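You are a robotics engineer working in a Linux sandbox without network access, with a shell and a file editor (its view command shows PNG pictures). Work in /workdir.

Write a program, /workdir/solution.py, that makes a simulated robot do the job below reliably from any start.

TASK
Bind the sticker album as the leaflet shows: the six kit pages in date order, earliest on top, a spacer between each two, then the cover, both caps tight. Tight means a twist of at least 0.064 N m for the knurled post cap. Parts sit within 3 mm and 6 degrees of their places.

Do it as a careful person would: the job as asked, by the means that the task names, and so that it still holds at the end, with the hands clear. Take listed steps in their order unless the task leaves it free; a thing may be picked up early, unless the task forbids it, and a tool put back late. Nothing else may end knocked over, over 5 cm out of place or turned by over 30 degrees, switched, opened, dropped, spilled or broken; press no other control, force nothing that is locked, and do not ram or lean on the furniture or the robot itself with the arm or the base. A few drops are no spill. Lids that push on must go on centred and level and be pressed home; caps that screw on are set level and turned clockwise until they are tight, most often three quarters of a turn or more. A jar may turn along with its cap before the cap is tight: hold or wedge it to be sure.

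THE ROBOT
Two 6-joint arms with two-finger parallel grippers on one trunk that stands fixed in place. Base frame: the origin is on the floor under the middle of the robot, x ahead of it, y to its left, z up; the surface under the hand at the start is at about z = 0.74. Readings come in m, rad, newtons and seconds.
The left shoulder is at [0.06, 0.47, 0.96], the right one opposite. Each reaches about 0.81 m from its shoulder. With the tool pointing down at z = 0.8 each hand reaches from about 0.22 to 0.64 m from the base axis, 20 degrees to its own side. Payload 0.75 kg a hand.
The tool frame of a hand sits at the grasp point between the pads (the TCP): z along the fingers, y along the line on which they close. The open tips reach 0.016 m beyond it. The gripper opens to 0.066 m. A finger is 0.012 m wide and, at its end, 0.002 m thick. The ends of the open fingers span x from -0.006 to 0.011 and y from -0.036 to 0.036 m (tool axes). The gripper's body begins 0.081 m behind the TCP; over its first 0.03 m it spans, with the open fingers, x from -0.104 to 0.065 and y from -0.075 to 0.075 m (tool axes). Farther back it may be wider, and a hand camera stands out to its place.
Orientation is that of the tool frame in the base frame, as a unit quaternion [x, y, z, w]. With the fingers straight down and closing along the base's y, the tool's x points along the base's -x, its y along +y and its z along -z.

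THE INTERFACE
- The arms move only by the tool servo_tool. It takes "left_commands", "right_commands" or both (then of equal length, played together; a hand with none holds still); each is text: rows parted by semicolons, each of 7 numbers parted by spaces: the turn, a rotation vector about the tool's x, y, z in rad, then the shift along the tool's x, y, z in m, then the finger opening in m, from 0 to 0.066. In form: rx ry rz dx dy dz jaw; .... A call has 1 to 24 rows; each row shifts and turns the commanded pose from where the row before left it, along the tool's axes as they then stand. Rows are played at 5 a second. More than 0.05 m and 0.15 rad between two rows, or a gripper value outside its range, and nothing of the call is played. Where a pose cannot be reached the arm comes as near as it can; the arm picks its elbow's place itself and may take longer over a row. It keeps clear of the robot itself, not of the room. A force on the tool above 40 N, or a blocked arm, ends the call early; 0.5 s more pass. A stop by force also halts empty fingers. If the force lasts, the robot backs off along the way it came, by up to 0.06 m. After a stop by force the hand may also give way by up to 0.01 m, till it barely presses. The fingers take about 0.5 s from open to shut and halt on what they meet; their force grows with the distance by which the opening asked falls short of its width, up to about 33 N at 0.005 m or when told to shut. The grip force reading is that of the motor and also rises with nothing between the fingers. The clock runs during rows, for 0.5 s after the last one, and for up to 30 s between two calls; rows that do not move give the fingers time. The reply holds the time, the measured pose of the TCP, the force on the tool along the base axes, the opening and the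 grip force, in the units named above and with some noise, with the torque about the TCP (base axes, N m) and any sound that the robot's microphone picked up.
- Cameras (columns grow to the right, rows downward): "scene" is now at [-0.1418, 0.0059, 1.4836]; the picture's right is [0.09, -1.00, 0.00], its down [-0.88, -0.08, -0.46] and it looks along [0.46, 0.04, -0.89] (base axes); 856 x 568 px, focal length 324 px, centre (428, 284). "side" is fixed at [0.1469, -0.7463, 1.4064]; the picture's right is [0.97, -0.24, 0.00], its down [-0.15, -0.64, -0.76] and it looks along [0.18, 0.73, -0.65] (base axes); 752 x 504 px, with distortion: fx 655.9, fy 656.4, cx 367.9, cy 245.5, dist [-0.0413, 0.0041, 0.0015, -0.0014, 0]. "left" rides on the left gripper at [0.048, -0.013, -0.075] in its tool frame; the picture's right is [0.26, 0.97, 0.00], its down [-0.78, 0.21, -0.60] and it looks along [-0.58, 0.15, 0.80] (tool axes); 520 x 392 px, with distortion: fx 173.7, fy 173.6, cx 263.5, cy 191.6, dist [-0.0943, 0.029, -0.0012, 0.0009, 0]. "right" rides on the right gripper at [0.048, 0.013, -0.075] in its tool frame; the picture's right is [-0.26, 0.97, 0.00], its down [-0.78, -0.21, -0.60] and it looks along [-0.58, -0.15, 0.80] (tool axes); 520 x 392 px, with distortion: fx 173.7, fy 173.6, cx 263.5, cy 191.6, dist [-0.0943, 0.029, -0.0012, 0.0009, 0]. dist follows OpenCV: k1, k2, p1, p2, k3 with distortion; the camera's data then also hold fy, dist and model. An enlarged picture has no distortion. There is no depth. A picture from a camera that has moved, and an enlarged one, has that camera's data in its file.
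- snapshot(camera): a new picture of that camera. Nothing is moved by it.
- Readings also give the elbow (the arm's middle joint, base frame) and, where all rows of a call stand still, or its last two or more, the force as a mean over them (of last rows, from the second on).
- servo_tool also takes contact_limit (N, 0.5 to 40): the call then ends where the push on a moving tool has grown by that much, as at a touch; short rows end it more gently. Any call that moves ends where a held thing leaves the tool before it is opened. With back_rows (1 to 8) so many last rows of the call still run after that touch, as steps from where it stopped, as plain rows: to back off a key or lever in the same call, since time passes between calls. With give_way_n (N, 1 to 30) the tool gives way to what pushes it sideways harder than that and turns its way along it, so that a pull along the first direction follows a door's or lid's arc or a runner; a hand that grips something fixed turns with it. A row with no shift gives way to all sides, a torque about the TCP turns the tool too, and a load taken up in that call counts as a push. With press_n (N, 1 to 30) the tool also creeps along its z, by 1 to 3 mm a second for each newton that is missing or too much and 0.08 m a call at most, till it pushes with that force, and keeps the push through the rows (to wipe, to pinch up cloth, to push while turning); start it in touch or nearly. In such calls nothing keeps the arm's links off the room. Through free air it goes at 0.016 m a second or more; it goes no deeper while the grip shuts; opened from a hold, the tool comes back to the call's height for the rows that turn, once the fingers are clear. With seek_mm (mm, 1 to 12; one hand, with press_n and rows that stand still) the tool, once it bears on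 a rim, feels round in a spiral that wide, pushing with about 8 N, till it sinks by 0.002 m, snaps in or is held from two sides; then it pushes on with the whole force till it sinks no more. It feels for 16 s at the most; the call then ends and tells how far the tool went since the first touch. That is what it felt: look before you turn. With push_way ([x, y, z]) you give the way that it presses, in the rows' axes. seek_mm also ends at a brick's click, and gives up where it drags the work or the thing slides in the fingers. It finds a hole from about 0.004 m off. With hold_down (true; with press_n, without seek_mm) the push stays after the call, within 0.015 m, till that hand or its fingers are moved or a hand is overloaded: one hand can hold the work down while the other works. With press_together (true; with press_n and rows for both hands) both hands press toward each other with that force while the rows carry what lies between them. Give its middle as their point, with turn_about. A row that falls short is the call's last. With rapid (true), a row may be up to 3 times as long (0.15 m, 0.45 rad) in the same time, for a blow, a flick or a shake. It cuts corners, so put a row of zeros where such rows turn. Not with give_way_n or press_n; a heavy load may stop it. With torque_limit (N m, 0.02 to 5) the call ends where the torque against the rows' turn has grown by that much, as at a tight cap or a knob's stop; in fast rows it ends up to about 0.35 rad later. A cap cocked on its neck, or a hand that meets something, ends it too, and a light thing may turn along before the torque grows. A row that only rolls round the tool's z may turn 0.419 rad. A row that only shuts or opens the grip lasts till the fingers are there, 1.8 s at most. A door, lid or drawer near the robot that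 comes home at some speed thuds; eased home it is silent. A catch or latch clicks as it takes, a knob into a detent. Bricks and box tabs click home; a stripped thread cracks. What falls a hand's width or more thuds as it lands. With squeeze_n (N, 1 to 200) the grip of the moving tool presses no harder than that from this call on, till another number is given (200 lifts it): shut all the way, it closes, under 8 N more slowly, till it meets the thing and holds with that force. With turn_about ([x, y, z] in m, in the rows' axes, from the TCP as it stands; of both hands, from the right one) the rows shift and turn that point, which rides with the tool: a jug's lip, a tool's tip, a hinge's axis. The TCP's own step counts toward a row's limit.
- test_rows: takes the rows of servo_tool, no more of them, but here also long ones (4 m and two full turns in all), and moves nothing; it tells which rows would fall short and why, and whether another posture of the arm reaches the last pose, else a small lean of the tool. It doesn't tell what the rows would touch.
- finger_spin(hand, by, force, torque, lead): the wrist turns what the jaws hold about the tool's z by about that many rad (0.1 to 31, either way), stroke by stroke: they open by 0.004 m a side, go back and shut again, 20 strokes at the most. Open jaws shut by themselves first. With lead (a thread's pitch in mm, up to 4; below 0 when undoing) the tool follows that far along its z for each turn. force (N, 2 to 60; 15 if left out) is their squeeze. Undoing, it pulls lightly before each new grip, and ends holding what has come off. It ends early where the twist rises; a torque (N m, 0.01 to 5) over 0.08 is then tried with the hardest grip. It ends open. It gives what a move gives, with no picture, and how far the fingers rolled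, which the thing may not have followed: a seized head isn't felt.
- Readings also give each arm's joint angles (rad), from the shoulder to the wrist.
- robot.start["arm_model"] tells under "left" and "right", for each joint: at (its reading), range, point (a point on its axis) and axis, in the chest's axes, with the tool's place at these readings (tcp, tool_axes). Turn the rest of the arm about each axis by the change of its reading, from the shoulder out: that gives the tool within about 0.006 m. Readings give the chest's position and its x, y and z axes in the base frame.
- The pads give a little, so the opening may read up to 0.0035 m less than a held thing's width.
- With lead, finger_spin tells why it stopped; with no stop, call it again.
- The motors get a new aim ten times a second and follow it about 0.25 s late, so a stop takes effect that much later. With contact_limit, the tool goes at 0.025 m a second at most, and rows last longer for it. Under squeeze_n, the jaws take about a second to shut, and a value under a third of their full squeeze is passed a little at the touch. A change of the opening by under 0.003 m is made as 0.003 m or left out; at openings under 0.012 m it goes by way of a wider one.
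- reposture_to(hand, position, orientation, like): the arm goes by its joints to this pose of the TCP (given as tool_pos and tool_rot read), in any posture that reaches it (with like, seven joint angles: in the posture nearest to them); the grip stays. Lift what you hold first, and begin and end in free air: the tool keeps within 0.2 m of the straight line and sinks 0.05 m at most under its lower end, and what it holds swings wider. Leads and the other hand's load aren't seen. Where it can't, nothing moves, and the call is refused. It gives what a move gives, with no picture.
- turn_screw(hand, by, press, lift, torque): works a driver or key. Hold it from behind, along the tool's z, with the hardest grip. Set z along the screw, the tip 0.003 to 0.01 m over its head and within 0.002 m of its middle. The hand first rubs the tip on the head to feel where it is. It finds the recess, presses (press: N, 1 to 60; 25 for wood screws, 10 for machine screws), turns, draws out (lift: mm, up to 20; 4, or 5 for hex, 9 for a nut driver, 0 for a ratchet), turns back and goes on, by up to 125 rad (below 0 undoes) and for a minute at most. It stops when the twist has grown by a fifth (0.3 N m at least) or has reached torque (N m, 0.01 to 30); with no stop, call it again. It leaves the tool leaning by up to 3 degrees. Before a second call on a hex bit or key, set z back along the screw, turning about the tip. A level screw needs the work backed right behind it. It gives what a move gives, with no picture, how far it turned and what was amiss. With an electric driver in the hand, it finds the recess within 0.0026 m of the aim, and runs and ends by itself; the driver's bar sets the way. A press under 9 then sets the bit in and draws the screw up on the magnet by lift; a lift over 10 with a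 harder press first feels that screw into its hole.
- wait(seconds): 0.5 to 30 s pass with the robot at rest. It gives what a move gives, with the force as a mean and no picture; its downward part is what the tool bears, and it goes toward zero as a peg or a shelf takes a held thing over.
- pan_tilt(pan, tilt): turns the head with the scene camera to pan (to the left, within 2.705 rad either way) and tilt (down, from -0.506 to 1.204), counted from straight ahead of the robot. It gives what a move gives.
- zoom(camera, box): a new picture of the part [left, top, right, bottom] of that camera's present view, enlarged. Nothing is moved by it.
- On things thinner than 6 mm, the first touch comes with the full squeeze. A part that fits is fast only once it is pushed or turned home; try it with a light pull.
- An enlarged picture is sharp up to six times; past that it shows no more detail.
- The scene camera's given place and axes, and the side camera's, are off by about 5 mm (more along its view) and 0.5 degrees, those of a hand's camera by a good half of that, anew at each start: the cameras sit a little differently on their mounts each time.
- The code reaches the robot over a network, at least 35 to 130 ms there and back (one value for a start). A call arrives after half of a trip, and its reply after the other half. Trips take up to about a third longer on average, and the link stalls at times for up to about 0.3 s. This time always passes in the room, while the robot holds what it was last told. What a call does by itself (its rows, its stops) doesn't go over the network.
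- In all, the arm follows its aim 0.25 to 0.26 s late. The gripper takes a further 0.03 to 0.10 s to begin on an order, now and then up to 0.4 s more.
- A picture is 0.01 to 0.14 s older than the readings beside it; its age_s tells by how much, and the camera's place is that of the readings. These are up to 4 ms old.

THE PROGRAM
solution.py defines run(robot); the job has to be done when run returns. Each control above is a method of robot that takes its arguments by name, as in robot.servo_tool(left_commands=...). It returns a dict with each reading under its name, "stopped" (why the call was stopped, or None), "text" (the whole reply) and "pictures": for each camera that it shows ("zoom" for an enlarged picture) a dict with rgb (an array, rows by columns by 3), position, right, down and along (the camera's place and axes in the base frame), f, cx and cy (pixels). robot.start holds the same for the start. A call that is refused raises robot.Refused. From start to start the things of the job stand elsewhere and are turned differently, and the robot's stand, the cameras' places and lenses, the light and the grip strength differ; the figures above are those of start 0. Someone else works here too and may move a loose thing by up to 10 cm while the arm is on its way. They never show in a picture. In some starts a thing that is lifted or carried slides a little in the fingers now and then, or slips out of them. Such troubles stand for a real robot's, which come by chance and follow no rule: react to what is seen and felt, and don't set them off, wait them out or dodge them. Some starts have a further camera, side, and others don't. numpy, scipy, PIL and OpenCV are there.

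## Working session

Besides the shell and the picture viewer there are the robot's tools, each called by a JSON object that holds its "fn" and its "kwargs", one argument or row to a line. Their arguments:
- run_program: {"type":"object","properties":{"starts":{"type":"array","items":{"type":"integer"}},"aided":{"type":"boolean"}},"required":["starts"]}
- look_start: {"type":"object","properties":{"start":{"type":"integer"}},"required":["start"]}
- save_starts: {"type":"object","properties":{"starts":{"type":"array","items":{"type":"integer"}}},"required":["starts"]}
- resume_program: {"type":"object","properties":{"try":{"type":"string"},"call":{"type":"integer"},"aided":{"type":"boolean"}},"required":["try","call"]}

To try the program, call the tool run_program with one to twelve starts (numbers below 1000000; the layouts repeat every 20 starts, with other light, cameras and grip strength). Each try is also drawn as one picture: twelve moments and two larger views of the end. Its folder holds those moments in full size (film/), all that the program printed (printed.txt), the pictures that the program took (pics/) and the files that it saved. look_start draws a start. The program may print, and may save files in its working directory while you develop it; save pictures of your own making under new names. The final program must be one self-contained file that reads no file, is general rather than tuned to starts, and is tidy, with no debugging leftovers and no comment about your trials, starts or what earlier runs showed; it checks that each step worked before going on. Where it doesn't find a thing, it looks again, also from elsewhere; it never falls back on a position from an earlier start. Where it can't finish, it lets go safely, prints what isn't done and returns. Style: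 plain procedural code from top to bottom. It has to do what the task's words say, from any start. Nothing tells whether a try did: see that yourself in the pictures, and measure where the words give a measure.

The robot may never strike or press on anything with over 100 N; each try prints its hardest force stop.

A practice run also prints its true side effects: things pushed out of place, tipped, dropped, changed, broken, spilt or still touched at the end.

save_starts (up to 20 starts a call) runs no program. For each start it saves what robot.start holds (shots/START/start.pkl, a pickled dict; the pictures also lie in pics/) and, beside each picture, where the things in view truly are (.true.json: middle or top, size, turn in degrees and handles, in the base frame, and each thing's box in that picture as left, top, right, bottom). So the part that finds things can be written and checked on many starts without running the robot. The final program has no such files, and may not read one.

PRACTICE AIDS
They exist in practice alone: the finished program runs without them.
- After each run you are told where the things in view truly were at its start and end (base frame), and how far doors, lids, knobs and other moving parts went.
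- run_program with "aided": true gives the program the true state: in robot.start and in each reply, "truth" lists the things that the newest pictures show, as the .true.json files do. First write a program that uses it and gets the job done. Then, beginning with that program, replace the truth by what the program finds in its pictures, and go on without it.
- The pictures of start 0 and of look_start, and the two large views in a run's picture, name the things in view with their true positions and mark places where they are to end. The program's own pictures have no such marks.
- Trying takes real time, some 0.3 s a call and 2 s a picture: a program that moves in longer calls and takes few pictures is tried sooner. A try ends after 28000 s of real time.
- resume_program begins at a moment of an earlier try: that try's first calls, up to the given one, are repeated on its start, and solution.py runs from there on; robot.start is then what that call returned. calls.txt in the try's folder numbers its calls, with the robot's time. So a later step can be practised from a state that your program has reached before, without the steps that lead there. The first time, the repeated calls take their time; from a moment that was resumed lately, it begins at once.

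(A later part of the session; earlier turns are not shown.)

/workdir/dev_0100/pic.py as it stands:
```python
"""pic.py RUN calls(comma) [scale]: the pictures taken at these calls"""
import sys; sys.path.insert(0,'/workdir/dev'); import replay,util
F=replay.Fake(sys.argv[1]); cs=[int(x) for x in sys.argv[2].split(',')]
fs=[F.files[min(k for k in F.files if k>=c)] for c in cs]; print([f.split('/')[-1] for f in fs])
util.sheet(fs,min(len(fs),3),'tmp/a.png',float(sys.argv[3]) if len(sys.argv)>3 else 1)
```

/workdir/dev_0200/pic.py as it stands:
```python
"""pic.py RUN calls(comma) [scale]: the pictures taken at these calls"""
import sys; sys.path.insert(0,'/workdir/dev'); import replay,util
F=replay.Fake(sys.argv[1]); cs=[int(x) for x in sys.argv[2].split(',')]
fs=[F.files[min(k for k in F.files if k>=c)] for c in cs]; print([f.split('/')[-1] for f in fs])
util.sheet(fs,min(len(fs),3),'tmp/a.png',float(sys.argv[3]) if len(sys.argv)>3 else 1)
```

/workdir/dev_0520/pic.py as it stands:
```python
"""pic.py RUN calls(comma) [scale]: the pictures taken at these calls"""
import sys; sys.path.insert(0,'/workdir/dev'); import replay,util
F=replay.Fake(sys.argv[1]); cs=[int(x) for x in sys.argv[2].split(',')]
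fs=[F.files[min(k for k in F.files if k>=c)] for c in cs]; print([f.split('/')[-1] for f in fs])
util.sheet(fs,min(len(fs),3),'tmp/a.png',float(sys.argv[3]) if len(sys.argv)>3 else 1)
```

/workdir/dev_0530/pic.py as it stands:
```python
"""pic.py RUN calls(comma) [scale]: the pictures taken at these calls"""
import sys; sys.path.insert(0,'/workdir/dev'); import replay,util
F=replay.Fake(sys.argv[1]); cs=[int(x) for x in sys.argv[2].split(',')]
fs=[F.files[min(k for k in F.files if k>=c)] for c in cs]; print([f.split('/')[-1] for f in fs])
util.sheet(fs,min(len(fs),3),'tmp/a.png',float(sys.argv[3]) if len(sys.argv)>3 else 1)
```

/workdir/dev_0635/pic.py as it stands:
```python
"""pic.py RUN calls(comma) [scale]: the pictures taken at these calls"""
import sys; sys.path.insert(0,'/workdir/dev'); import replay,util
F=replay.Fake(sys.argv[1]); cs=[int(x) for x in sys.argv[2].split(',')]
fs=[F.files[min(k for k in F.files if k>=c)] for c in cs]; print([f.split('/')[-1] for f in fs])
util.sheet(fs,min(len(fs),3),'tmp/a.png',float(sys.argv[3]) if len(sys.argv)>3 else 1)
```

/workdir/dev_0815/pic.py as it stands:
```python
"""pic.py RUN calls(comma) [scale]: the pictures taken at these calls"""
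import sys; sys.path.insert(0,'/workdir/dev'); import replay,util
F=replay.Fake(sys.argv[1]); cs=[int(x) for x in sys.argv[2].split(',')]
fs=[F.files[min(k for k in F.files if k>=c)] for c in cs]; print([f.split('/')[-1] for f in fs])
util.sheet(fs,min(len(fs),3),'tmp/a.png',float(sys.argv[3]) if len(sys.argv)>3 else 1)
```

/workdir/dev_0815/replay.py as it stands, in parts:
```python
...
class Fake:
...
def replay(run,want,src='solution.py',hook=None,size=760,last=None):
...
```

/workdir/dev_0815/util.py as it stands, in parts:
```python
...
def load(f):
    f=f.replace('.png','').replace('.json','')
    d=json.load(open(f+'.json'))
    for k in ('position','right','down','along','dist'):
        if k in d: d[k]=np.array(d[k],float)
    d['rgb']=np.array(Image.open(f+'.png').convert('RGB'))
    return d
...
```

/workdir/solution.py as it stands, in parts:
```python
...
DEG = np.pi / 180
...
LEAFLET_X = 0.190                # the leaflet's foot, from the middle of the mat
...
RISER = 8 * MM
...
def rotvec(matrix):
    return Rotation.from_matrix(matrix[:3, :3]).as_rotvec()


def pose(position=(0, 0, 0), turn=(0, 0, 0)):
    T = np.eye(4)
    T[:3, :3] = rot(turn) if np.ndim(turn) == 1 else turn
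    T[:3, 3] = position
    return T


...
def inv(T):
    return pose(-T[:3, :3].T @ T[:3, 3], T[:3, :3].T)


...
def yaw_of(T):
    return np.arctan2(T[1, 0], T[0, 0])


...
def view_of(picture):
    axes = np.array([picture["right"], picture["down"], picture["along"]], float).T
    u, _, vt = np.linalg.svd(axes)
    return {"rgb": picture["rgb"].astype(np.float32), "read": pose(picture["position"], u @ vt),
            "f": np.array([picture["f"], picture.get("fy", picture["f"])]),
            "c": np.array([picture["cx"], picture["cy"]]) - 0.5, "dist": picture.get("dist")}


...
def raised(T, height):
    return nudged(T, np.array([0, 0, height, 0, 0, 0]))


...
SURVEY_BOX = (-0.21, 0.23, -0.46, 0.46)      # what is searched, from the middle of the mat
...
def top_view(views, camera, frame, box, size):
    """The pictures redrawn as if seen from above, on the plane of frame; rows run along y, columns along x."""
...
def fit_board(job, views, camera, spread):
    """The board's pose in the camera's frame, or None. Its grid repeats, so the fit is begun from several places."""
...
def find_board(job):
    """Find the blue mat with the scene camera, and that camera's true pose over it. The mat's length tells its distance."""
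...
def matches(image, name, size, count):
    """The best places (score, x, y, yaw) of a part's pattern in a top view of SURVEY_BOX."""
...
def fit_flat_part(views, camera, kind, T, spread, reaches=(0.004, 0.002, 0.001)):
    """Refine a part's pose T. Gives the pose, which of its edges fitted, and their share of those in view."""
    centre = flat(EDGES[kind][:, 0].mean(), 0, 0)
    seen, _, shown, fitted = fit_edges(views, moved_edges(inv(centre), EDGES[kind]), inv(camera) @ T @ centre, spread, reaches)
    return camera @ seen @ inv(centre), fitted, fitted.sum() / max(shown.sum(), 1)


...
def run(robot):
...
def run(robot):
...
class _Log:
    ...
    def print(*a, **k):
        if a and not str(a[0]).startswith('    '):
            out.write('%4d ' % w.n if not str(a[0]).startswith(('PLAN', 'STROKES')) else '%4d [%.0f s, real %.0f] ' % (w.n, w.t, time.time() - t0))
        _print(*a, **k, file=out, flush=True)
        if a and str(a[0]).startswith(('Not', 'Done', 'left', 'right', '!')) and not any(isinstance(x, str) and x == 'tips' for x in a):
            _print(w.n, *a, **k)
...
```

View /workdir/runs/044_start3102/film.png

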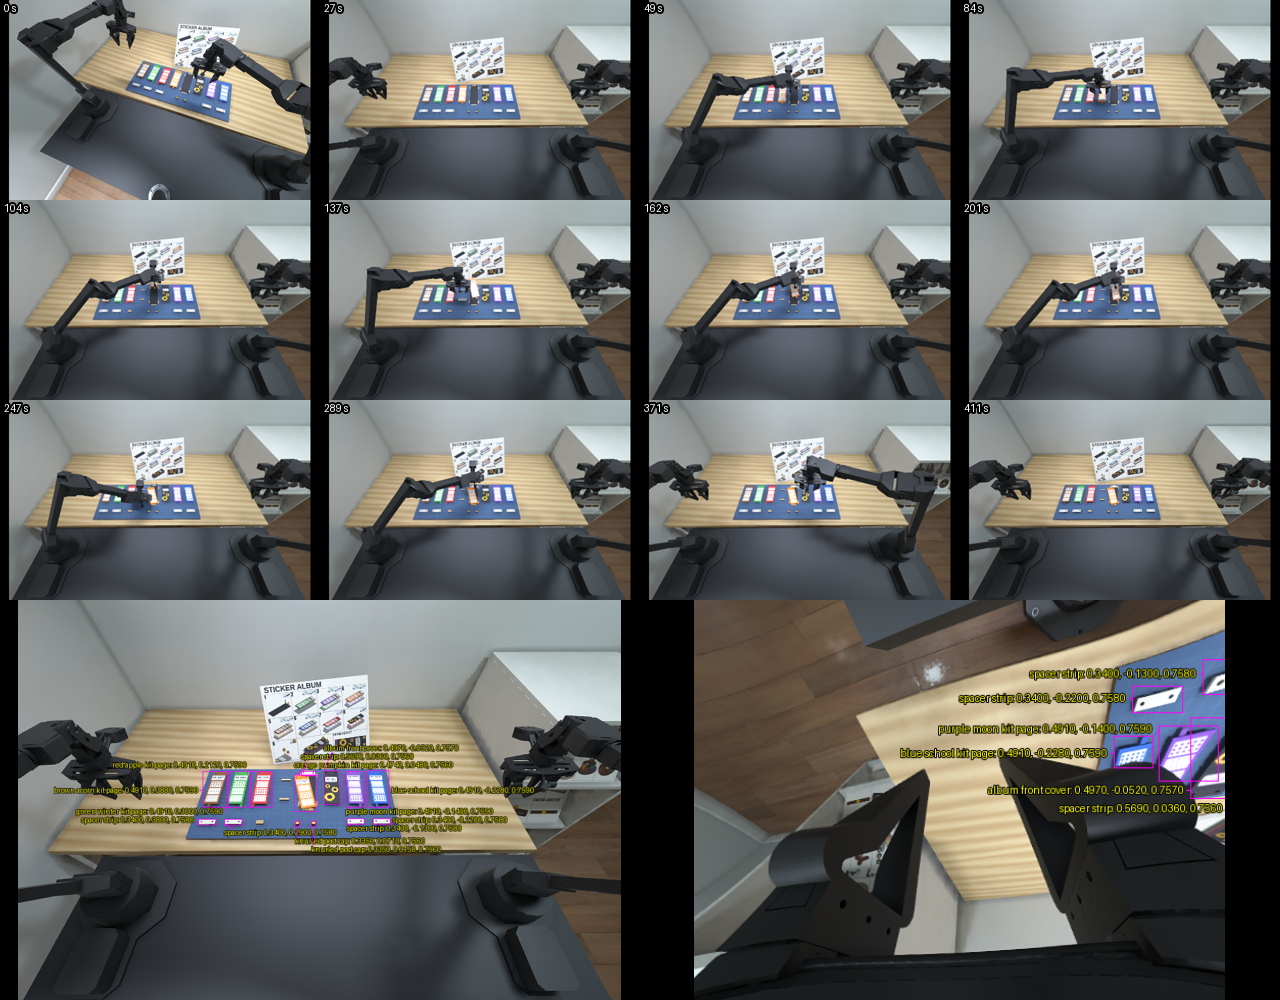

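```bash
cd /workdir; python3 dev/pic.py 044_start3102 54,58,61,64,73,78 0.8; grep "parts" runs/044_start3102/debug.txt | grep -o "^ *[0-9]* \|orange [^;]*;" | tr '\n' ' '; echo; grep -h "PLAN" runs/044_*/debug.txt | cut -c1-140
```

```text
['064_left.png', '070_left.png', '074_left.png', '077_left.png', '094_zoom.png', '094_zoom.png']
  16  orange [129.  44.   8.] [-0.  0. -0.];   43  orange [129.  44.   8.] [-0.  0. -0.];   45  orange [129.  44.   8.] [-0.  0. -0.];   80   157  orange [112. -15.   4.] [ 3. -0. 12.];  198  orange [112. -15.   4.] [ 3. -0. 12.];  218  orange [112. -15.   4.] [ 3. -0. 12.];  238  orange [112. -15.   4.] [ 3. -0. 12.];  243  orange [110. -15.   6.] [ 3. -0. 12.];  248  orange [110. -16.   6.] [ 3. -0. 12.]; 
  16 [14 s, real 40] PLAN spacer 3 right cost 2.4 x 0 pitch 12 direct yaws 0 0 d 574
  16 [13 s, real 54] PLAN spacer 2 right cost 0.4 x 0 pitch 6 direct yaws 0 0 d 565
  43 [76 s, real 210] PLAN spacer 0 right cost 4.5 x 0 pitch 6 direct yaws 1 0 d 567
  63 [111 s, real 279] PLAN spacer 0 right cost 7.7 x 0 pitch 6 direct yaws 0 0 d 567
  96 [148 s, real 360] PLAN spacer 1 right cost 0.5 x 0 pitch 9 direct yaws 0 0 d 558
 122 [200 s, real 458] PLAN crosswise spacer 0 left cost 23.8 x -8 pitch 9 (array([-0.1 ,  0.12,  0.01]), -90)
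 153 [242 s, real 536] PLAN spacer 0 right cost 4.5 x 0 pitch 9 direct yaws -0 0 d 558
  16 [13 s, real 57] PLAN spacer 3 left cost 10.4 x -3 pitch 30 direct yaws 0 0 d 580
  48 [84 s, real 229] PLAN spacer 4 left cost 10.4 x -3 pitch 33 direct yaws -1 0 d 576
  83 [137 s, real 361] PLAN spacer 0 left cost 13.4 x -3 pitch 33 direct yaws -1 0 d 575
 160 [233 s, real 585] PLAN spacer 0 left cost 17.2 x 0 pitch 33 direct yaws -1 0 d 576
  16 [13 s, real 42] PLAN spacer 2 left cost 5.1 x -3 pitch 21 direct yaws -0 -0 d 577
  44 [76 s, real 206] PLAN spacer 4 left cost 6.3 x 0 pitch 24 direct yaws -1 -0 d 575
  78 [113 s, real 286] PLAN spacer 1 left cost 10.4 x -3 pitch 21 direct yaws -0 -0 d 579
 109 [167 s, real 409] PLAN spacer 3 left cost 6.6 x 0 pitch 24 direct yaws 3 -0 d 574
  16 [13 s, real 40] PLAN spacer 2 right cost 1.7 x 0 pitch 15 direct yaws 0 0 d 568
  45 [54 s, real 186] PLAN spacer 0 right cost 7.5 x 0 pitch 18 direct yaws 2 0 d 573
  81 [115 s, real 274] PLAN spacer 2 right cost 5.4 x 0 pitch 24 direct yaws 0 0 d 558
 108 [167 s, real 398] PLAN spacer 0 right cost 5.8 x 0 pitch 21 direct yaws -2 0 d 566
  16 [13 s, real 39] PLAN spacer 0 right cost 6.2 x 0 pitch 39 direct yaws -0 -0 d 549
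  44 [79 s, real 204] PLAN spacer 0 right cost 7.1 x 0 pitch 30 direct yaws 1 -0 d 571
  63 [121 s, real 282] PLAN spacer 0 left cost 15.1 x 0 pitch 9 (array([-0.1 ,  0.12,  0.01]), 20)
  94 [157 s, real 370] PLAN spacer 0 right cost 10.1 x 0 pitch 30 direct yaws 20 -0 d 572
  16 [14 s, real 42] PLAN spacer 0 right cost 1.2 x 0 pitch 21 direct yaws 0 0 d 568
  48 [86 s, real 217] PLAN spacer 0 right cost 5.1 x 0 pitch 21 direct yaws 3 0 d 565
  91 [143 s, real 317] PLAN spacer 4 right cost 3.4 x 0 pitch 18 direct yaws 0 0 d 572
 119 [173 s, real 418] PLAN spacer 0 right cost 7.2 x 0 pitch 18 direct yaws 0 0 d 572
  16 [13 s, real 53] PLAN spacer 4 right cost 21.4 x 0 pitch 9 (array([-0.1 , -0.3 ,  0.01]), -60)
  47 [60 s, real 185] PLAN spacer 0 right cost 9.0 x -3 pitch 45 direct yaws -60 0 d 574
  73 [121 s, real 291] PLAN crosswise spacer 0 right cost 26.1 x 0 pitch 6 (array([-0.1 , -0.3 ,  0.01]), 30)
 108 [164 s, real 401] PLAN spacer 0 right cost 13.4 x -3 pitch 45 direct yaws -60 0 d 575
  16 [13 s, real 40] PLAN spacer 3 right cost 1.9 x 0 pitch 27 direct yaws -0 -0 d 568
  43 [79 s, real 205] PLAN spacer 0 right cost 6.5 x 0 pitch 30 direct yaws 5 -0 d 572
  85 [128 s, real 308] PLAN spacer 3 left cost 10.0 x 0 pitch 9 (array([-0.1 ,  0.12,  0.01]), 0)
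 115 [164 s, real 407] PLAN spacer 0 right cost 2.7 x 0 pitch 30 direct yaws -0 -0 d 570
 148 [232 s, real 513] PLAN spacer 0 right cost 6.5 x 0 pitch 30 direct yaws -3 -0 d 570
```

View /workdir/tmp/a.png

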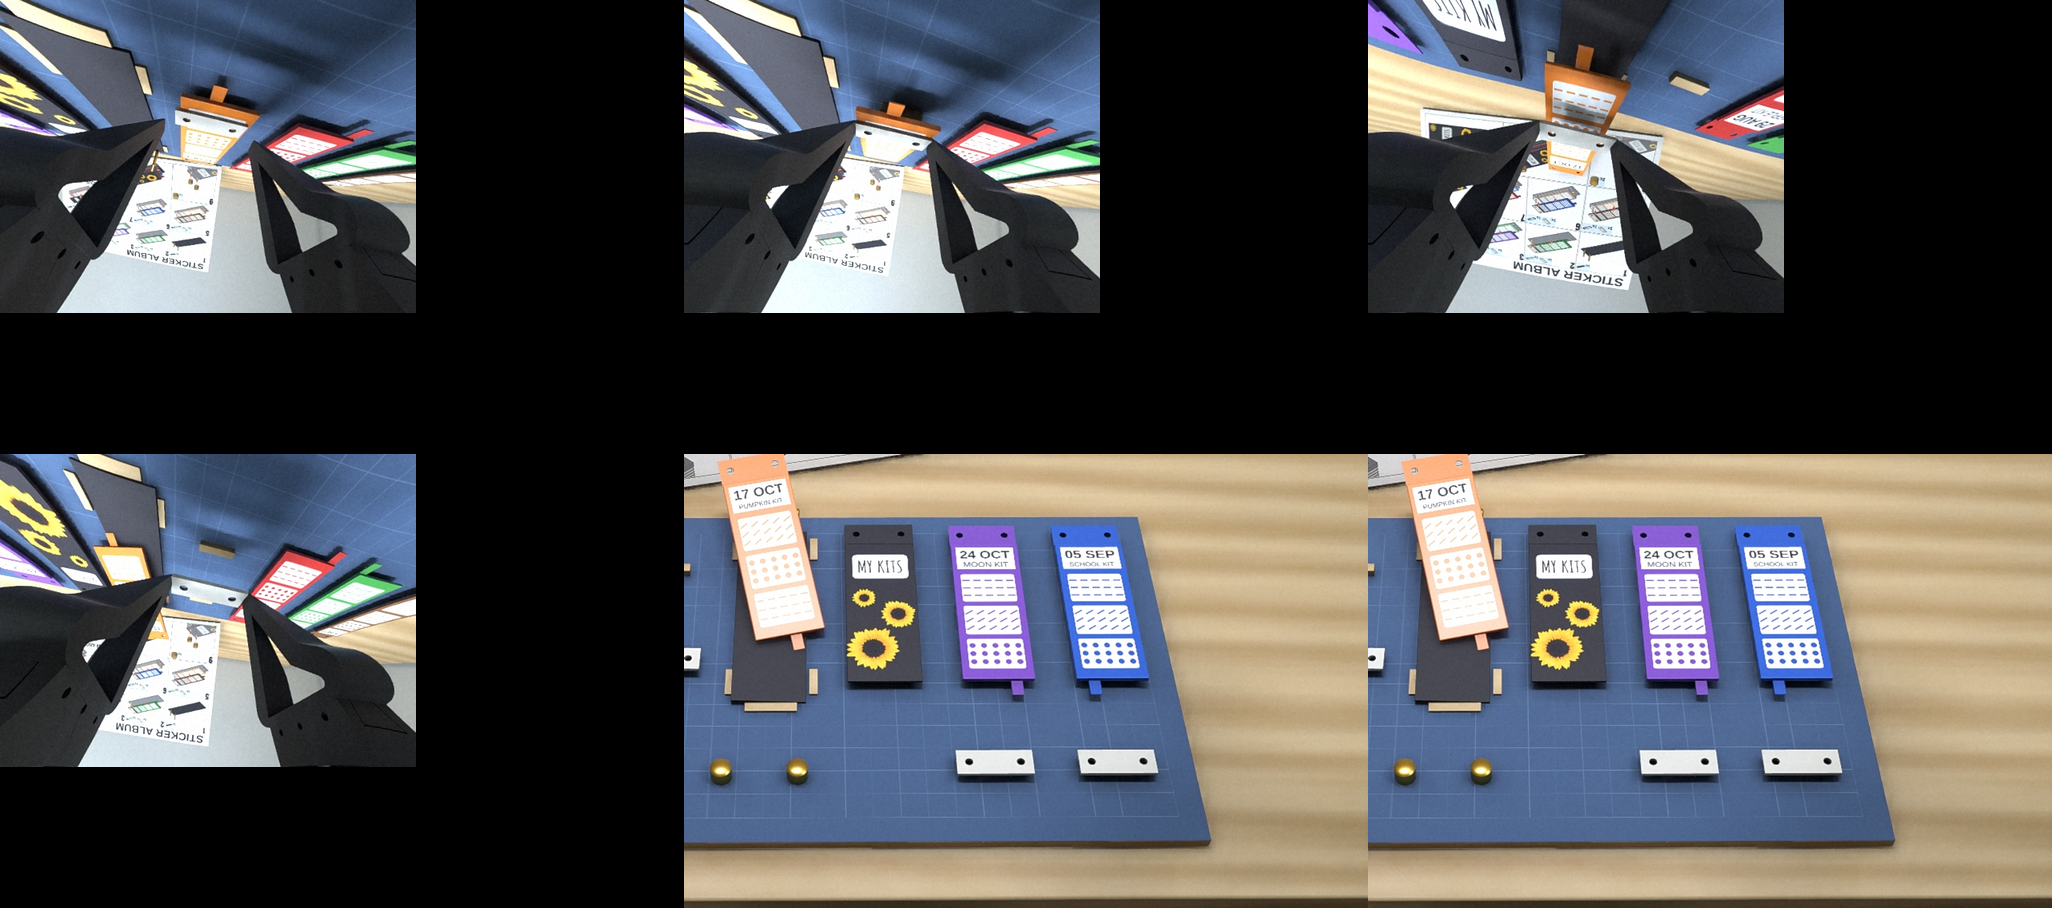

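```bash
cd /workdir; cat dev/board_test.py | head -30; cat > tmp/t8.py <<'E'
import sys,time,glob,pickle; sys.path.insert(0,'/workdir/dev'); sys.argv=['x','solution.py']; import board_test as B, numpy as np, util, cv2, replay
G=B.G; globals().update({k:v for k,v in G.items() if k not in('print','__name__')})
def test(run,pairs):
    d=f'runs/{run}/pics/'
    job=pickle.load(open(f'runs/{run}/job.pkl','rb'))
    for p in pairs:
        views=[view_of(util.load(d+'%03d_zoom.png'%k)) for k in (p,p+1)]; camera=job['scene']
        image=top_view(views,camera,raised(job['board'],0.010),SURVEY_BOX,0.002)
        for score,place in matches(image,'spacer',0.002,14):
            guess=raised(job['board']@place,RISER-.001)
            out=[]
            T,f,s=fit_flat_part(views,camera,'spacer',guess,[0.004,0.004,0.004,0.02,0.02,0.05]); out.append('%.2f'%s)
            for pitch in(-.35,0,.35):
                T,f,s=fit_flat_part(views,camera,'spacer',guess@pose(turn=(0,pitch,0)),[0.004,0.004,0.004,0.15,0.2,0.08]); out.append('%.2f %s'%(s,(rotvec(T)*57.3).round()))
            print('%.2f'%score,(place[:2,3]*1000).round(),round(yaw_of(place)*57.3),*out)
test('044_start3100',[44])
E
python3 tmp/t8.py
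```

```text
"""board_test.py [src]: find_board + find_parts on the first scene pictures of each distinct start"""
import sys,glob,os,re,time; sys.path.insert(0,'/workdir/dev'); import replay,util,numpy as np
G=replay.load_code(sys.argv[1] if len(sys.argv)>1 else 'solution.py'); G['print']=lambda *a,**k:None
class R:
    def __init__(s,fs): s.fs=list(fs)
    def pan_tilt(s,**k): pass
    def snapshot(s,camera): return {'pictures':{camera:util.load(s.fs.pop(0))}}
    def zoom(s,**k): return {'pictures':{'zoom':util.load(s.fs.pop(0))}}
def cases():
    out={}
    for d in sorted(glob.glob('runs/*_start*')):
        fs=sorted(glob.glob(d+'/pics/*.png')); fs=[f for f in fs if not os.path.basename(f).startswith('000')]
        for i,f in enumerate(fs[:12]):
            if f.endswith('scene.png') and i+2<len(fs) and 'zoom' in fs[i+1] and 'zoom' in fs[i+2]:
                out[int(d.split('start')[1])]=fs[i:i+3]; break
    return out
if __name__=='__main__':
  for st,fs in sorted(cases().items()):
    job={'robot':R(fs),'wide':{},'bound':{},'risers':[]}; t=time.time()
    try: v=G['find_board'](job)
    except Exception as e: print(st,'FAILED',repr(e)); continue
    _,_,sh,fi=G['fit_edges'](v,G['EDGES']['board'],G['inv'](job['scene'])@job['board'],[1e-6]*6,(0.0015,))
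    print(st,fs[0].split('/')[1],'board',(job['board'][:2,3]*1000).round(),'%.1f'%(G['yaw_of'](job['board'])*57.3),'scene',(G['gap'](job['scene'],job['wide']['scene']['read'])/G['UNITS']).round(1),sh.sum(),fi.sum(),'wood %.2f'%fi[G['EDGES']['board'][:,9]==1].mean(),'%.1fs'%(time.time()-t))
0.84 [-100.  210.] 0 1.00 1.00 [1. 0. 0.] 1.00 [1. 0. 0.] 1.00 [1. 0. 0.]
0.84 [-100.  120.] 0 1.00 1.00 [0. 0. 0.] 1.00 [0. 0. 0.] 1.00 [0. 0. 0.]
0.84 [-100.  300.] 0 1.00 1.00 [ 0. -0.  0.] 1.00 [ 0. -0.  0.] 1.00 [0. 0. 0.]
0.84 [-100. -300.] 0 1.00 1.00 [-0. -1.  0.] 1.00 [ 0. -1.  0.] 1.00 [ 0. -1.  0.]
0.73 [ -86. -192.] 0 0.38 0.50 [ 1. 16.  4.] 1.00 [-0. 24.  1.] 1.00 [-0. 24.  1.]
0.62 [158.   4.] 0 0.45 0.28 [ -4. -19.  -2.] 0.45 [-0.  6. -0.] 0.30 [-4. 13. -5.]
0.61 [158. 150.] 0 0.42 0.15 [ -1. -20.   1.] 0.42 [ 2. -3.  1.] 0.23 [-0. 18.  0.]
0.61 [158.  90.] 0 0.45 0.23 [ -0. -20.   0.] 0.45 [ 1. -2.  1.] 0.23 [-0. 18.  0.]
0.61 [158. 134.] 0 0.45 0.23 [  1. -20.  -0.] 0.45 [ 2. -2.  1.] 0.23 [ 0. 18.  0.]
0.60 [158. 118.] 0 0.45 0.23 [  0. -20.  -0.] 0.45 [ 1. -2.  0.] 0.23 [ 0. 18.  0.]
0.60 [158. 166.] 0 0.33 0.15 [ -2. -20.   1.] 0.33 [-0.  2. -0.] 0.23 [-0. 18.  0.]
0.60 [158.  74.] 0 0.42 0.20 [ -0. -20.   0.] 0.45 [-0. -2. -0.] 0.23 [-0. 18.  0.]
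0.60 [214. 194.] 0 0.24 0.12 [ -6. -11.  -2.] 0.17 [ 0. -5. -4.] 0.15 [ 0. 22. -2.]
0.59 [158.  20.] 0 0.45 0.23 [  0. -20.   0.] 0.45 [1. 6. 1.] 0.23 [-0. 18.  0.]
```

```bash
cd /workdir; nproc; cat > tmp/t9.py <<'E'
import sys,time,glob,pickle,os,re; sys.path.insert(0,'/workdir/dev'); os.environ['OMP_NUM_THREADS']='1'; os.environ['OPENBLAS_NUM_THREADS']='1'
sys.argv=['x','solution.py']; import board_test as B, numpy as np, util, cv2, replay
cv2.setNumThreads(1)
G=B.G; globals().update({k:v for k,v in G.items() if k not in('print','__name__')})
def test(run):
    F=replay.Fake(run); L={e[0]:e for e in F.L}; out=[]
    c0=min(k for k in L if L[k][1]=='snapshot' and L[k][2]['camera']=='scene')
    job={'robot':B.R([F.files[c0+k] for k in range(3)]),'wide':{},'bound':{},'risers':[],'arms':[]}
    find_board(job)
    calls=[int(l.split()[0]) for l in open(f'runs/{run}/debug.txt') if '  parts ' in l]
    calls=[c for c in calls if L[c][1]=='zoom' and L[c][2]['camera']=='scene'][1:]
    if not run.startswith('044'): calls=calls[1::4]
    for c in calls[:4]:
        views=[view_of(util.load(F.files[k])) for k in (c-1,c)]
        T=fit_board(job,views,job['scene'],[0.003, 0.003, 1e-5, 1e-5, 1e-5, 0.5 * DEG]); camera=job['board']@inv(T)
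        image=top_view(views,camera,raised(job['board'],0.010),SURVEY_BOX,0.002); row=[]; n=0; t=time.time()
        for rank,(score,place) in enumerate(matches(image,'spacer',0.002,30)):
            if score<.45 or place[0,3]>LEAFLET_X-.015: continue
            guess=raised(job['board']@place,RISER-.001)
            T,f,s=fit_flat_part(views,camera,'spacer',guess,[0.004,0.004,0.004,0.02,0.02,0.05])
            if s>.9: n+=1; continue
            s2=max(fit_flat_part(views,camera,'spacer',guess@pose(turn=(0,pitch,0)),[0.004,0.004,0.004,0.15,0.2,0.08])[2] for pitch in (-.35,.35))
            if max(s,s2)>=.5: row.append('#%d %.2f (%d,%d) %.2f/%.2f'%(rank,score,*place[:2,3]*1000,s,s2))
        out.append('%s %d n=%d last %.2f %.1fs %s'%(run,c,n,score,time.time()-t,'; '.join(row)))
    return '\n'.join(out)
if __name__=='__main__':
    from multiprocessing import Pool
    runs=[os.path.basename(r) for r in sorted(glob.glob('runs/044_*')+glob.glob('runs/043_*')) if '3118' not in r]
    for r in Pool(os.cpu_count()).imap(test,runs): print(r,flush=True)
E
time python3 tmp/t9.py
```

```text
2
043_start2008 224 n=4 last 0.54 2.6s 
043_start2008 478 n=2 last 0.52 2.5s #2 0.77 (134,-43) 0.82/0.82; #26 0.53 (106,131) 0.35/0.53
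043_start2012 373 n=2 last 0.51 1.9s #18 0.52 (106,131) 0.30/0.53
043_start2015 226 n=4 last 0.51 2.4s #15 0.54 (106,-308) 0.38/0.55; #17 0.53 (104,131) 0.33/0.55; #21 0.53 (106,308) 0.30/0.53
043_start2015 661 n=1 last 0.48 2.5s #4 0.54 (104,131) 0.33/0.55; #6 0.53 (110,-47) 0.33/0.53
043_start2016 321 n=2 last 0.51 2.6s #2 0.76 (134,-43) 0.90/0.90; #12 0.52 (104,131) 0.33/0.53; #25 0.51 (102,-43) 0.28/0.55
043_start2017 126 n=4 last 0.51 2.4s #4 0.61 (142,-43) 0.33/0.82; #5 0.56 (106,-220) 0.42/0.62; #6 0.56 (102,41) 0.17/0.53; #15 0.55 (106,131) 0.33/0.55; #17 0.54 (106,308) 0.30/0.60; #20 0.53 (106,-308) 0.40/0.62; #21 0.52 (98,-45) 0.23/0.53
043_start2017 611 n=1 last 0.48 2.0s #2 0.55 (106,131) 0.30/0.57; #4 0.53 (116,-43) 0.35/0.50; #28 0.48 (4,-43) 0.40/0.62
043_start2018 168 n=4 last 0.51 2.3s #4 0.74 (126,-43) 0.90/0.90; #16 0.55 (100,45) 0.28/0.50; #24 0.52 (106,131) 0.33/0.53; #26 0.52 (106,-308) 0.25/0.60
043_start2018 484 n=2 last 0.49 2.5s #2 0.75 (134,-43) 0.88/0.88; #16 0.52 (106,131) 0.35/0.53; #19 0.52 (106,-308) 0.25/0.60; #20 0.52 (83,257) 0.23/0.50; #22 0.52 (104,-43) 0.28/0.55
043_start2018 742 n=1 last 0.48 2.5s #12 0.52 (106,131) 0.35/0.53; #14 0.52 (114,-40) 0.38/0.53
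043_start2022 334 n=3 last 0.50 2.5s #7 0.55 (106,131) 0.30/0.55; #8 0.54 (106,308) 0.33/0.57; #10 0.54 (106,-308) 0.38/0.60; #13 0.53 (110,-43) 0.33/0.53
043_start2023 392 n=2 last 0.49 2.1s #11 0.52 (112,-43) 0.38/0.55; #12 0.52 (106,-308) 0.38/0.62; #14 0.52 (106,131) 0.33/0.57
043_start2023 567 n=0 last 0.48 2.1s #0 0.77 (26,-102) 0.75/0.78; #9 0.52 (106,131) 0.33/0.65
043_start2023 619 n=0 last 0.49 2.2s #0 0.81 (24,-100) 0.72/0.93; #6 0.53 (114,-40) 0.42/0.50; #10 0.52 (104,131) 0.35/0.55
043_start2023 666 n=0 last 0.49 1.9s #0 0.74 (24,-102) 0.68/0.68; #4 0.53 (106,131) 0.28/0.55; #22 0.50 (116,-42) 0.40/0.50
044_start3100 38 n=4 last 0.54 2.5s #4 0.73 (-86,-192) 0.38/1.00
044_start3100 58 n=4 last 0.54 2.5s #4 0.73 (-86,-192) 0.38/1.00
044_start3100 78 n=4 last 0.54 2.6s #4 0.73 (-86,-192) 0.35/1.00
044_start3101 38 n=5 last 0.52 2.3s #19 0.53 (106,-220) 0.38/0.60; #23 0.52 (104,131) 0.28/0.50
044_start3101 40 n=5 last 0.52 2.4s #19 0.53 (106,-220) 0.40/0.60; #22 0.52 (104,131) 0.30/0.50
044_start3101 60 n=5 last 0.52 2.5s #21 0.53 (106,-220) 0.40/0.60; #25 0.52 (104,131) 0.28/0.50
044_start3101 117 n=4 last 0.52 2.2s #4 0.72 (126,-43) 0.88/0.88; #19 0.53 (106,-220) 0.40/0.60; #21 0.52 (104,131) 0.30/0.50
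044_start3102 43 n=4 last 0.52 2.8s #4 0.69 (2,41) 0.80/0.80; #8 0.56 (106,131) 0.28/0.57; #10 0.55 (102,-310) 0.20/0.60; #11 0.55 (102,45) 0.17/0.57; #15 0.54 (104,222) 0.28/0.60; #16 0.54 (106,310) 0.28/0.60; #17 0.54 (106,-220) 0.47/0.60
044_start3102 45 n=4 last 0.52 2.7s #4 0.69 (2,41) 0.80/0.80; #8 0.56 (106,131) 0.28/0.57; #10 0.55 (102,45) 0.15/0.57; #11 0.55 (102,-310) 0.17/0.62; #14 0.54 (104,222) 0.33/0.60; #16 0.54 (106,-220) 0.45/0.60; #17 0.54 (106,310) 0.25/0.57; #18 0.54 (-97,286) 0.47/0.53
044_start3102 80 n=5 last 0.53 2.5s #8 0.56 (106,131) 0.28/0.57; #13 0.55 (102,-310) 0.17/0.60; #16 0.55 (106,-220) 0.47/0.60; #18 0.54 (104,222) 0.28/0.60; #22 0.54 (106,310) 0.25/0.57
044_start3102 157 n=5 last 0.52 2.7s #12 0.55 (106,-220) 0.42/0.57; #16 0.54 (106,-308) 0.38/0.57; #19 0.54 (106,131) 0.30/0.55; #20 0.54 (102,222) 0.15/0.55; #24 0.53 (104,310) 0.25/0.57
044_start3103 39 n=4 last 0.52 2.4s #4 0.66 (-13,62) 0.85/0.85; #10 0.55 (106,-220) 0.42/0.57; #15 0.54 (106,43) 0.33/0.55; #18 0.53 (106,131) 0.33/0.60; #19 0.53 (106,308) 0.33/0.57; #21 0.53 (106,220) 0.40/0.57; #22 0.53 (106,-308) 0.38/0.57
044_start3103 41 n=4 last 0.52 2.5s #4 0.66 (-13,62) 0.85/0.85; #11 0.55 (106,-220) 0.42/0.55; #15 0.54 (106,43) 0.33/0.55; #18 0.53 (106,308) 0.33/0.55; #19 0.53 (106,131) 0.28/0.55; #20 0.53 (106,220) 0.40/0.57; #22 0.53 (106,-308) 0.38/0.57
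044_start3103 104 n=3 last 0.52 2.3s #3 0.74 (-11,102) 0.90/0.90; #4 0.73 (126,-43) 0.82/0.82; #9 0.55 (106,-220) 0.42/0.57; #11 0.55 (104,43) 0.35/0.53; #16 0.53 (106,131) 0.33/0.55; #18 0.53 (106,308) 0.33/0.57; #19 0.53 (106,-308) 0.28/0.57; #20 0.53 (106,220) 0.40/0.57
044_start3103 106 n=3 last 0.51 2.3s #3 0.74 (-11,102) 0.90/0.90; #4 0.73 (126,-43) 0.88/0.88; #11 0.55 (104,43) 0.35/0.53; #12 0.55 (106,-220) 0.42/0.53; #16 0.53 (106,131) 0.33/0.55; #18 0.53 (106,308) 0.33/0.55; #19 0.53 (106,220) 0.40/0.57; #21 0.53 (106,-308) 0.38/0.57
044_start3104 43 n=5 last 0.52 2.2s #25 0.53 (106,131) 0.38/0.55; #28 0.52 (106,-220) 0.40/0.60
044_start3104 45 n=5 last 0.52 2.1s #25 0.53 (106,131) 0.42/0.55
044_start3104 103 n=4 last 0.52 2.2s #4 0.72 (126,-43) 0.90/0.90; #24 0.53 (106,131) 0.40/0.55; #28 0.52 (106,-220) 0.42/0.60
044_start3104 105 n=4 last 0.52 2.2s #4 0.72 (126,-43) 0.90/0.90; #24 0.53 (106,131) 0.40/0.53
044_start3108 39 n=5 last 0.52 2.6s #28 0.53 (106,-220) 0.38/0.62
044_start3108 41 n=5 last 0.53 2.6s #29 0.53 (106,-220) 0.38/0.62
044_start3108 60 n=5 last 0.53 2.7s #28 0.53 (106,-220) 0.40/0.62
044_start3108 94 n=5 last 0.53 2.7s #29 0.53 (106,-220) 0.38/0.60
044_start3110 43 n=5 last 0.51 2.4s #23 0.52 (104,131) 0.30/0.53; #26 0.52 (106,-220) 0.42/0.65
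044_start3110 45 n=5 last 0.51 2.5s #22 0.52 (104,131) 0.30/0.55; #24 0.52 (106,-220) 0.40/0.65
044_start3110 117 n=4 last 0.51 2.6s #4 0.70 (126,-43) 0.90/0.90; #19 0.52 (104,131) 0.30/0.53; #22 0.51 (106,-220) 0.40/0.65; #27 0.51 (104,220) 0.45/0.57
044_start3110 119 n=4 last 0.50 2.6s #4 0.70 (126,-43) 0.90/0.90; #19 0.52 (104,131) 0.30/0.55; #22 0.52 (106,-220) 0.42/0.65; #27 0.51 (104,220) 0.40/0.57
044_start3114 47 n=5 last 0.52 2.4s #13 0.55 (106,43) 0.30/0.53; #17 0.54 (106,-220) 0.45/0.60; #18 0.53 (106,131) 0.33/0.53; #24 0.53 (106,-308) 0.40/0.62
044_start3114 68 n=5 last 0.52 2.4s #12 0.55 (106,43) 0.30/0.53; #18 0.54 (106,-220) 0.45/0.60; #20 0.53 (106,131) 0.30/0.53; #24 0.53 (106,-308) 0.38/0.62
044_start3114 70 n=5 last 0.52 2.4s #13 0.55 (106,43) 0.33/0.55; #18 0.54 (106,-220) 0.47/0.60; #20 0.53 (106,131) 0.33/0.53; #24 0.53 (106,-308) 0.38/0.62
044_start3114 108 n=5 last 0.52 2.3s #14 0.55 (106,43) 0.30/0.53; #17 0.53 (106,-220) 0.47/0.60; #19 0.53 (106,131) 0.30/0.53; #23 0.53 (106,-308) 0.38/0.62
044_start3115 38 n=5 last 0.52 2.7s #16 0.54 (106,-220) 0.40/0.62; #19 0.53 (106,220) 0.38/0.55; #21 0.53 (102,131) 0.40/0.57; #23 0.53 (102,312) 0.30/0.55; #24 0.53 (102,-310) 0.25/0.68
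044_start3115 40 n=5 last 0.52 2.5s #15 0.54 (106,-220) 0.40/0.62; #19 0.53 (106,220) 0.35/0.55; #20 0.53 (104,131) 0.30/0.55; #21 0.53 (102,308) 0.15/0.53; #24 0.53 (102,-310) 0.25/0.68
044_start3115 115 n=4 last 0.51 2.4s #4 0.72 (126,-43) 0.85/0.85; #12 0.54 (106,-220) 0.40/0.62; #17 0.53 (106,220) 0.38/0.57; #18 0.53 (102,312) 0.30/0.55; #19 0.53 (104,131) 0.38/0.53; #21 0.53 (102,-310) 0.25/0.65
044_start3115 143 n=4 last 0.52 2.5s #4 0.72 (126,-43) 0.90/0.90; #16 0.54 (106,-220) 0.40/0.62; #18 0.53 (106,220) 0.38/0.55; #19 0.53 (104,131) 0.30/0.55; #20 0.53 (102,310) 0.17/0.55; #22 0.53 (102,-310) 0.25/0.68
real	2m2.965s
user	3m55.435s
sys	0m0.619s
```

```bash
cd /workdir; grep -H "arm stopped" runs/03[3-9]_*/debug.txt runs/04[0-3]_*/debug.txt | grep -v "N\b" | cut -c1-200 | head -40; for r in runs/03[3-9]_* runs/04[23]_*; do echo $r $(grep -c "PLAN cap" $r/debug.txt); done | tr '\n' ';'; cat dev/h_caps.py
```

```text
runs/034_start34/debug.txt: 515 right arm stopped: stopped in row 1 (right hand): the held thing left the tool; the commanded pose is now the measured one
runs/034_start38/debug.txt: 390 left arm stopped: stopped in row 5 (left hand): the held thing left the tool; the commanded pose is now the measured one
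runs/043_start2008/debug.txt: 471 right arm stopped: stopped in row 5 (right hand): the held thing left the tool; the commanded pose is now the measured one
runs/043_start2018/debug.txt: 164 right arm stopped: stopped in row 5 (right hand): the held thing left the tool; the commanded pose is now the measured one
runs/043_start2018/debug.txt: 479 left arm stopped: stopped in row 7 (left hand): the held thing left the tool; the commanded pose is now the measured one
runs/043_start2023/debug.txt: 411 left arm stopped: stopped in row 7 (left hand): the held thing left the tool; the commanded pose is now the measured one
runs/033_start3 0;runs/034_start34 3;runs/034_start38 2;runs/035_start35 1;runs/035_start38 1;runs/036_start35 1;runs/036_start38 1;runs/037_start23 2;runs/037_start58 0;runs/038_start58 2;runs/039_start2002;runs/039_start2004;runs/042_start2003 0;runs/042_start2009 2;runs/042_start2011 2;runs/042_start2024 3;runs/043_start2008 2;runs/043_start2012 2;runs/043_start2015 2;runs/043_start2016 2;runs/043_start2017 2;runs/043_start2018 2;runs/043_start2022 2;runs/043_start2023 0;

# ---------------------------------------------------------------- the caps

CAP_OPENING = 0.030
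CAP_SEAT, THREAD_LEAD, THREAD_TURNS = 32 * MM, 0.8 * MM, 4
SHORT_STROKE = 30 * DEG
PRESS = 4.5                      # N, down on a cap while it is turned
TIGHT = 0.064                    # N m
PLAY = 1.4 * MM                  # how far a cap goes along with the hand before the board slides or the album tips
FREE_LAG = np.outer([1, 0], [0, 0.012, 0, 0, 0, 0])      # a rising shoulder trails by this more unless the hand bears on something


def plan_strokes(job, cap):
    """Choose how a hand swings round a cap's axis: the arm, its grip, the heading at which a stroke ends, its greatest angle."""
    yaws = np.arange(95, -96, -5) * DEG
    options = []
    for arm in job["arms"]:
        for pitch in np.arange(0, 49, 4) * DEG:
            poses = np.array([flat(*cap[:3, 3], yaw) @ cap_grip(pitch) for yaw in yaws])
            cost = strain(job, arm, poses, True)
            for first in range(len(yaws)):
                for last in range(first + 6, min(first + 31, len(yaws))):
                    worst = cost[first:last + 1].max()
                    options.append((30 / (last - first) + worst / 3 + pitch, arm, pitch, first, last, worst))
    cost, arm, pitch, first, last, worst = min(options, key=lambda option: option[0])
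    if cost == np.inf:
        raise Unfinished("no hand can turn the cap")
    print("STROKES", arm["name"], "pitch %.0f from %.0f to %.0f worst %.1f" % (pitch / DEG, yaws[first] / DEG, yaws[last] / DEG, worst))  #dbg
    return {"arm": arm, "cap": cap, "grip": cap_grip(pitch), "end": yaws[last], "longest": yaws[first] - yaws[last],
            "left": 2 * np.pi * THREAD_TURNS, "twists": [], "trims": np.zeros((2, 2))}


def cap_height(job, arm, cap):
    """How high the underside of the cap on a post stands above the board, seen with the hand's camera, or None."""
    for _ in range(2):
        look(job, arm)
        camera = camera_of(arm)
        T = flat(*cap[:3, 3], np.arctan2(*(cap[:3, 3] - camera[:3, 3])[1::-1]))
        U, share = fit_near(close_views(job, arm, "cap", T), camera, "cap", T, (0.001, 0.0012, 0.004, DEG, DEG, 0.1 * DEG))
        print("  cap %.2f" % share, (gap(U, at_height(T, MAT_Z)) / UNITS).round(2))  #dbg
        if share > 0.5 and np.linalg.norm(gap(U, T)[:2]) < 0.004:
            return U[2, 3] - MAT_Z
    return None


def cap_on_post(job, arm, seat):
    """Whether a cap stands on the post, seen from where the hand is or else from right over it."""
    cap = raised(seat, THREAD_TURNS * THREAD_LEAD)
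    if cap_height(job, arm, cap):
        return True
    work = plan_strokes(job, cap)
    go_over(job, work["arm"], axis_at(work, work["longest"] / 2) @ work["grip"], CAP_OPENING)
    return cap_height(job, work["arm"], cap) is not None


def axis_at(work, angle):
    """The cap's frame as the hand has to meet it, so far before the end of a stroke."""
    return flat(*work["cap"][:3, 3], work["end"] + angle)


def arc(work, grip, first, last):
    """Joint angles that swing the hand round the cap's axis from one angle to another."""
    path = [work["arm"]["q"]]
    for angle in np.linspace(first, last, int(abs(last - first) / (7.5 * DEG)) + 2):
        path.append(joints_at(work["arm"], axis_at(work, angle) @ grip, path[-1]))
    return path[1:]


def place_as_read(arm, tips):
    """Where the readings put the tool at a pose over the board; this follows the board if it slides."""
    return forward(arm, joints_at(arm, tips, arm["q"]))[0][:2, 3]


def swing_open(job, work, first, last):
    """Open the hand, swing it round the cap, and learn the lag of the joints that were still sliding at the end."""
    arm, lag = work["arm"], work["arm"]["lag"]
    arm["jaw"], arm["lag"] = CAP_OPENING, lag + FREE_LAG
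    path = arc(work, work["grip"], first, last)
    try:
        if not follow(job, arm, path[1:], grip_first=True):
            lag = lag + 0.3 * np.clip(arm["q"] - path[-1], -0.02, 0.02) * (np.outer([-1, 1], path[-1] - path[-2]) > 0.01)
    finally:
        arm["lag"] = lag
    report("open", arm, axis_at(work, last) @ work["grip"], job)  #dbg


def stroke(job, work, angle, slid):
    """Grip the cap and turn it clockwise. Gives the twist that is felt at the end, with the wrist's friction in it.

    The hand presses toward the album's middle all the while, which keeps the album down between its stops. It strays
    differently before and after the shoulder turns back, so each of these legs learns its own trim against dragging the board.
    """
    arm = work["arm"]
    arm["jaw"] = 0.0
    send(job, arm, [arm["aim"]], squeeze_n=200)
    if abs(arm["width"] - 2 * CAP_RADIUS + 0.001) > 0.003:
        raise Setback("the fingers missed the cap")
    report("shut", arm, axis_at(work, angle) @ work["grip"], job)  #dbg
    held = inv(axis_at(work, angle)) @ tips_of(arm)
    held[1, 3] = 0
    path = arc(work, held, angle, 0)
    toward = apply(job["back"], (-0.018, 0.005, 0)) - work["cap"][:3, 3] - (0, 0, CAP_HEIGHT / 2)
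    push = PRESS * toward / -toward[2]
    top = int(np.argmin([q[1] for q in path]))
    for leg, trim in zip((path[:top + 1], path[top + 1:]) if top else ([], path), work["trims"]):
        if leg:
            follow(job, arm, leg, push, trim)
            stray = ((arm["read"] - forward(arm, leg[-1])[0]) @ arm["tips"])[:2, 3] + np.clip(0.3 * slid, -0.7 * PLAY, 0.7 * PLAY)
            trim[:] = np.clip(trim - 0.8 * stray * (1 - PLAY / max(np.linalg.norm(stray), PLAY)), -0.005, 0.005)
            report("leg %d stray %s trim %s" % (len(leg), (stray / MM).round(1), (trim / MM).round(1)), arm, forward(arm, leg[-1])[0] @ inv(arm["read"]) @ tips_of(arm), job)  #dbg
    twist = arm["torque"][2]
    follow(job, arm, path[-1:], 0.4 * push, 0.4 * work["trims"][int(top < len(path) - 1)])
    report("eased", arm, axis_at(work, 0) @ held, job)  #dbg
    for each in job["arms"]:
        each["doubt"][[12, 13, 17], [12, 13, 17]] += np.array([0.4 * MM, 0.4 * MM, 0.1 * DEG]) ** 2
    return twist


def turn_tight(job, work, seat):
    """Go down round the cap and turn it, stroke by stroke, until it is tight.

    Even the hardest grip slips on the cap long before its thread strips, so it is turned till the twist has grown
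    and stays; near the thread's end the strokes are short, since the fingers creep off a cap on which they slip.
    """
    arm, longest, twists = work["arm"], work["longest"], work["twists"]
    start = axis_at(work, longest) @ work["grip"]
    go_over(job, arm, start, CAP_OPENING)
    for clearance in (0.012, 0.0):
        sure_look(job, arm)
        settle(job, arm, raised(start, clearance))
    look(job, arm)
    swing_open(job, work, longest, 0)
    look(job, arm)
    grown, origin = np.zeros(3), place_as_read(arm, start)
    while work["left"] > -2 * SHORT_STROKE or grown.mean() < TIGHT:
        if work["left"] < -2 * np.pi:
            raise Unfinished("a cap does not get tight")
        angle = np.clip(work["left"] - 0.5 * SHORT_STROKE, SHORT_STROKE, longest)
        swing_open(job, work, 0, angle)
        if len(twists) % 2:
            look(job, arm)
        ready = axis_at(work, angle) @ work["grip"]
        if np.linalg.norm(gap(tips_of(arm), ready)[:3]) > 0.003:
            settle(job, arm, ready, 0.3)
            report("resettled", arm, ready, job)  #dbg
        twists.append(stroke(job, work, angle, place_as_read(arm, start) - origin))
        grown = np.array(twists[-3:]) - np.median(twists[:9])
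        work["left"] -= angle
        work["cap"] = raised(seat, THREAD_LEAD * max(work["left"] / (2 * np.pi), 0))
        print("stroke %.2f turns left" % (work["left"] / 2 / np.pi), grown, (place_as_read(arm, start) - origin) / MM)  #dbg
    print("A cap is tight: the twist has grown by %.3f N m." % grown.mean())
    swing_open(job, work, 0, SHORT_STROKE)


def screw_down(job, seat):
    """Tighten the cap that sits on a post. Gives the height at which it is then seen, or None."""
    work = plan_strokes(job, raised(seat, THREAD_TURNS * THREAD_LEAD))
    for _ in range(4):
        try:
            turn_tight(job, work, seat)
            height = cap_height(job, work["arm"], seat)
            rise(job, work["arm"])
            return height
        except (Setback, job["robot"].Refused) as trouble:
            print("Trying again:", trouble)
            clear_hands(job)
    raise Unfinished("a cap could not be turned")grep: runs/039_start2002/debug.txt: No such file or directory
grep: runs/039_start2004/debug.txt: No such file or directory
```

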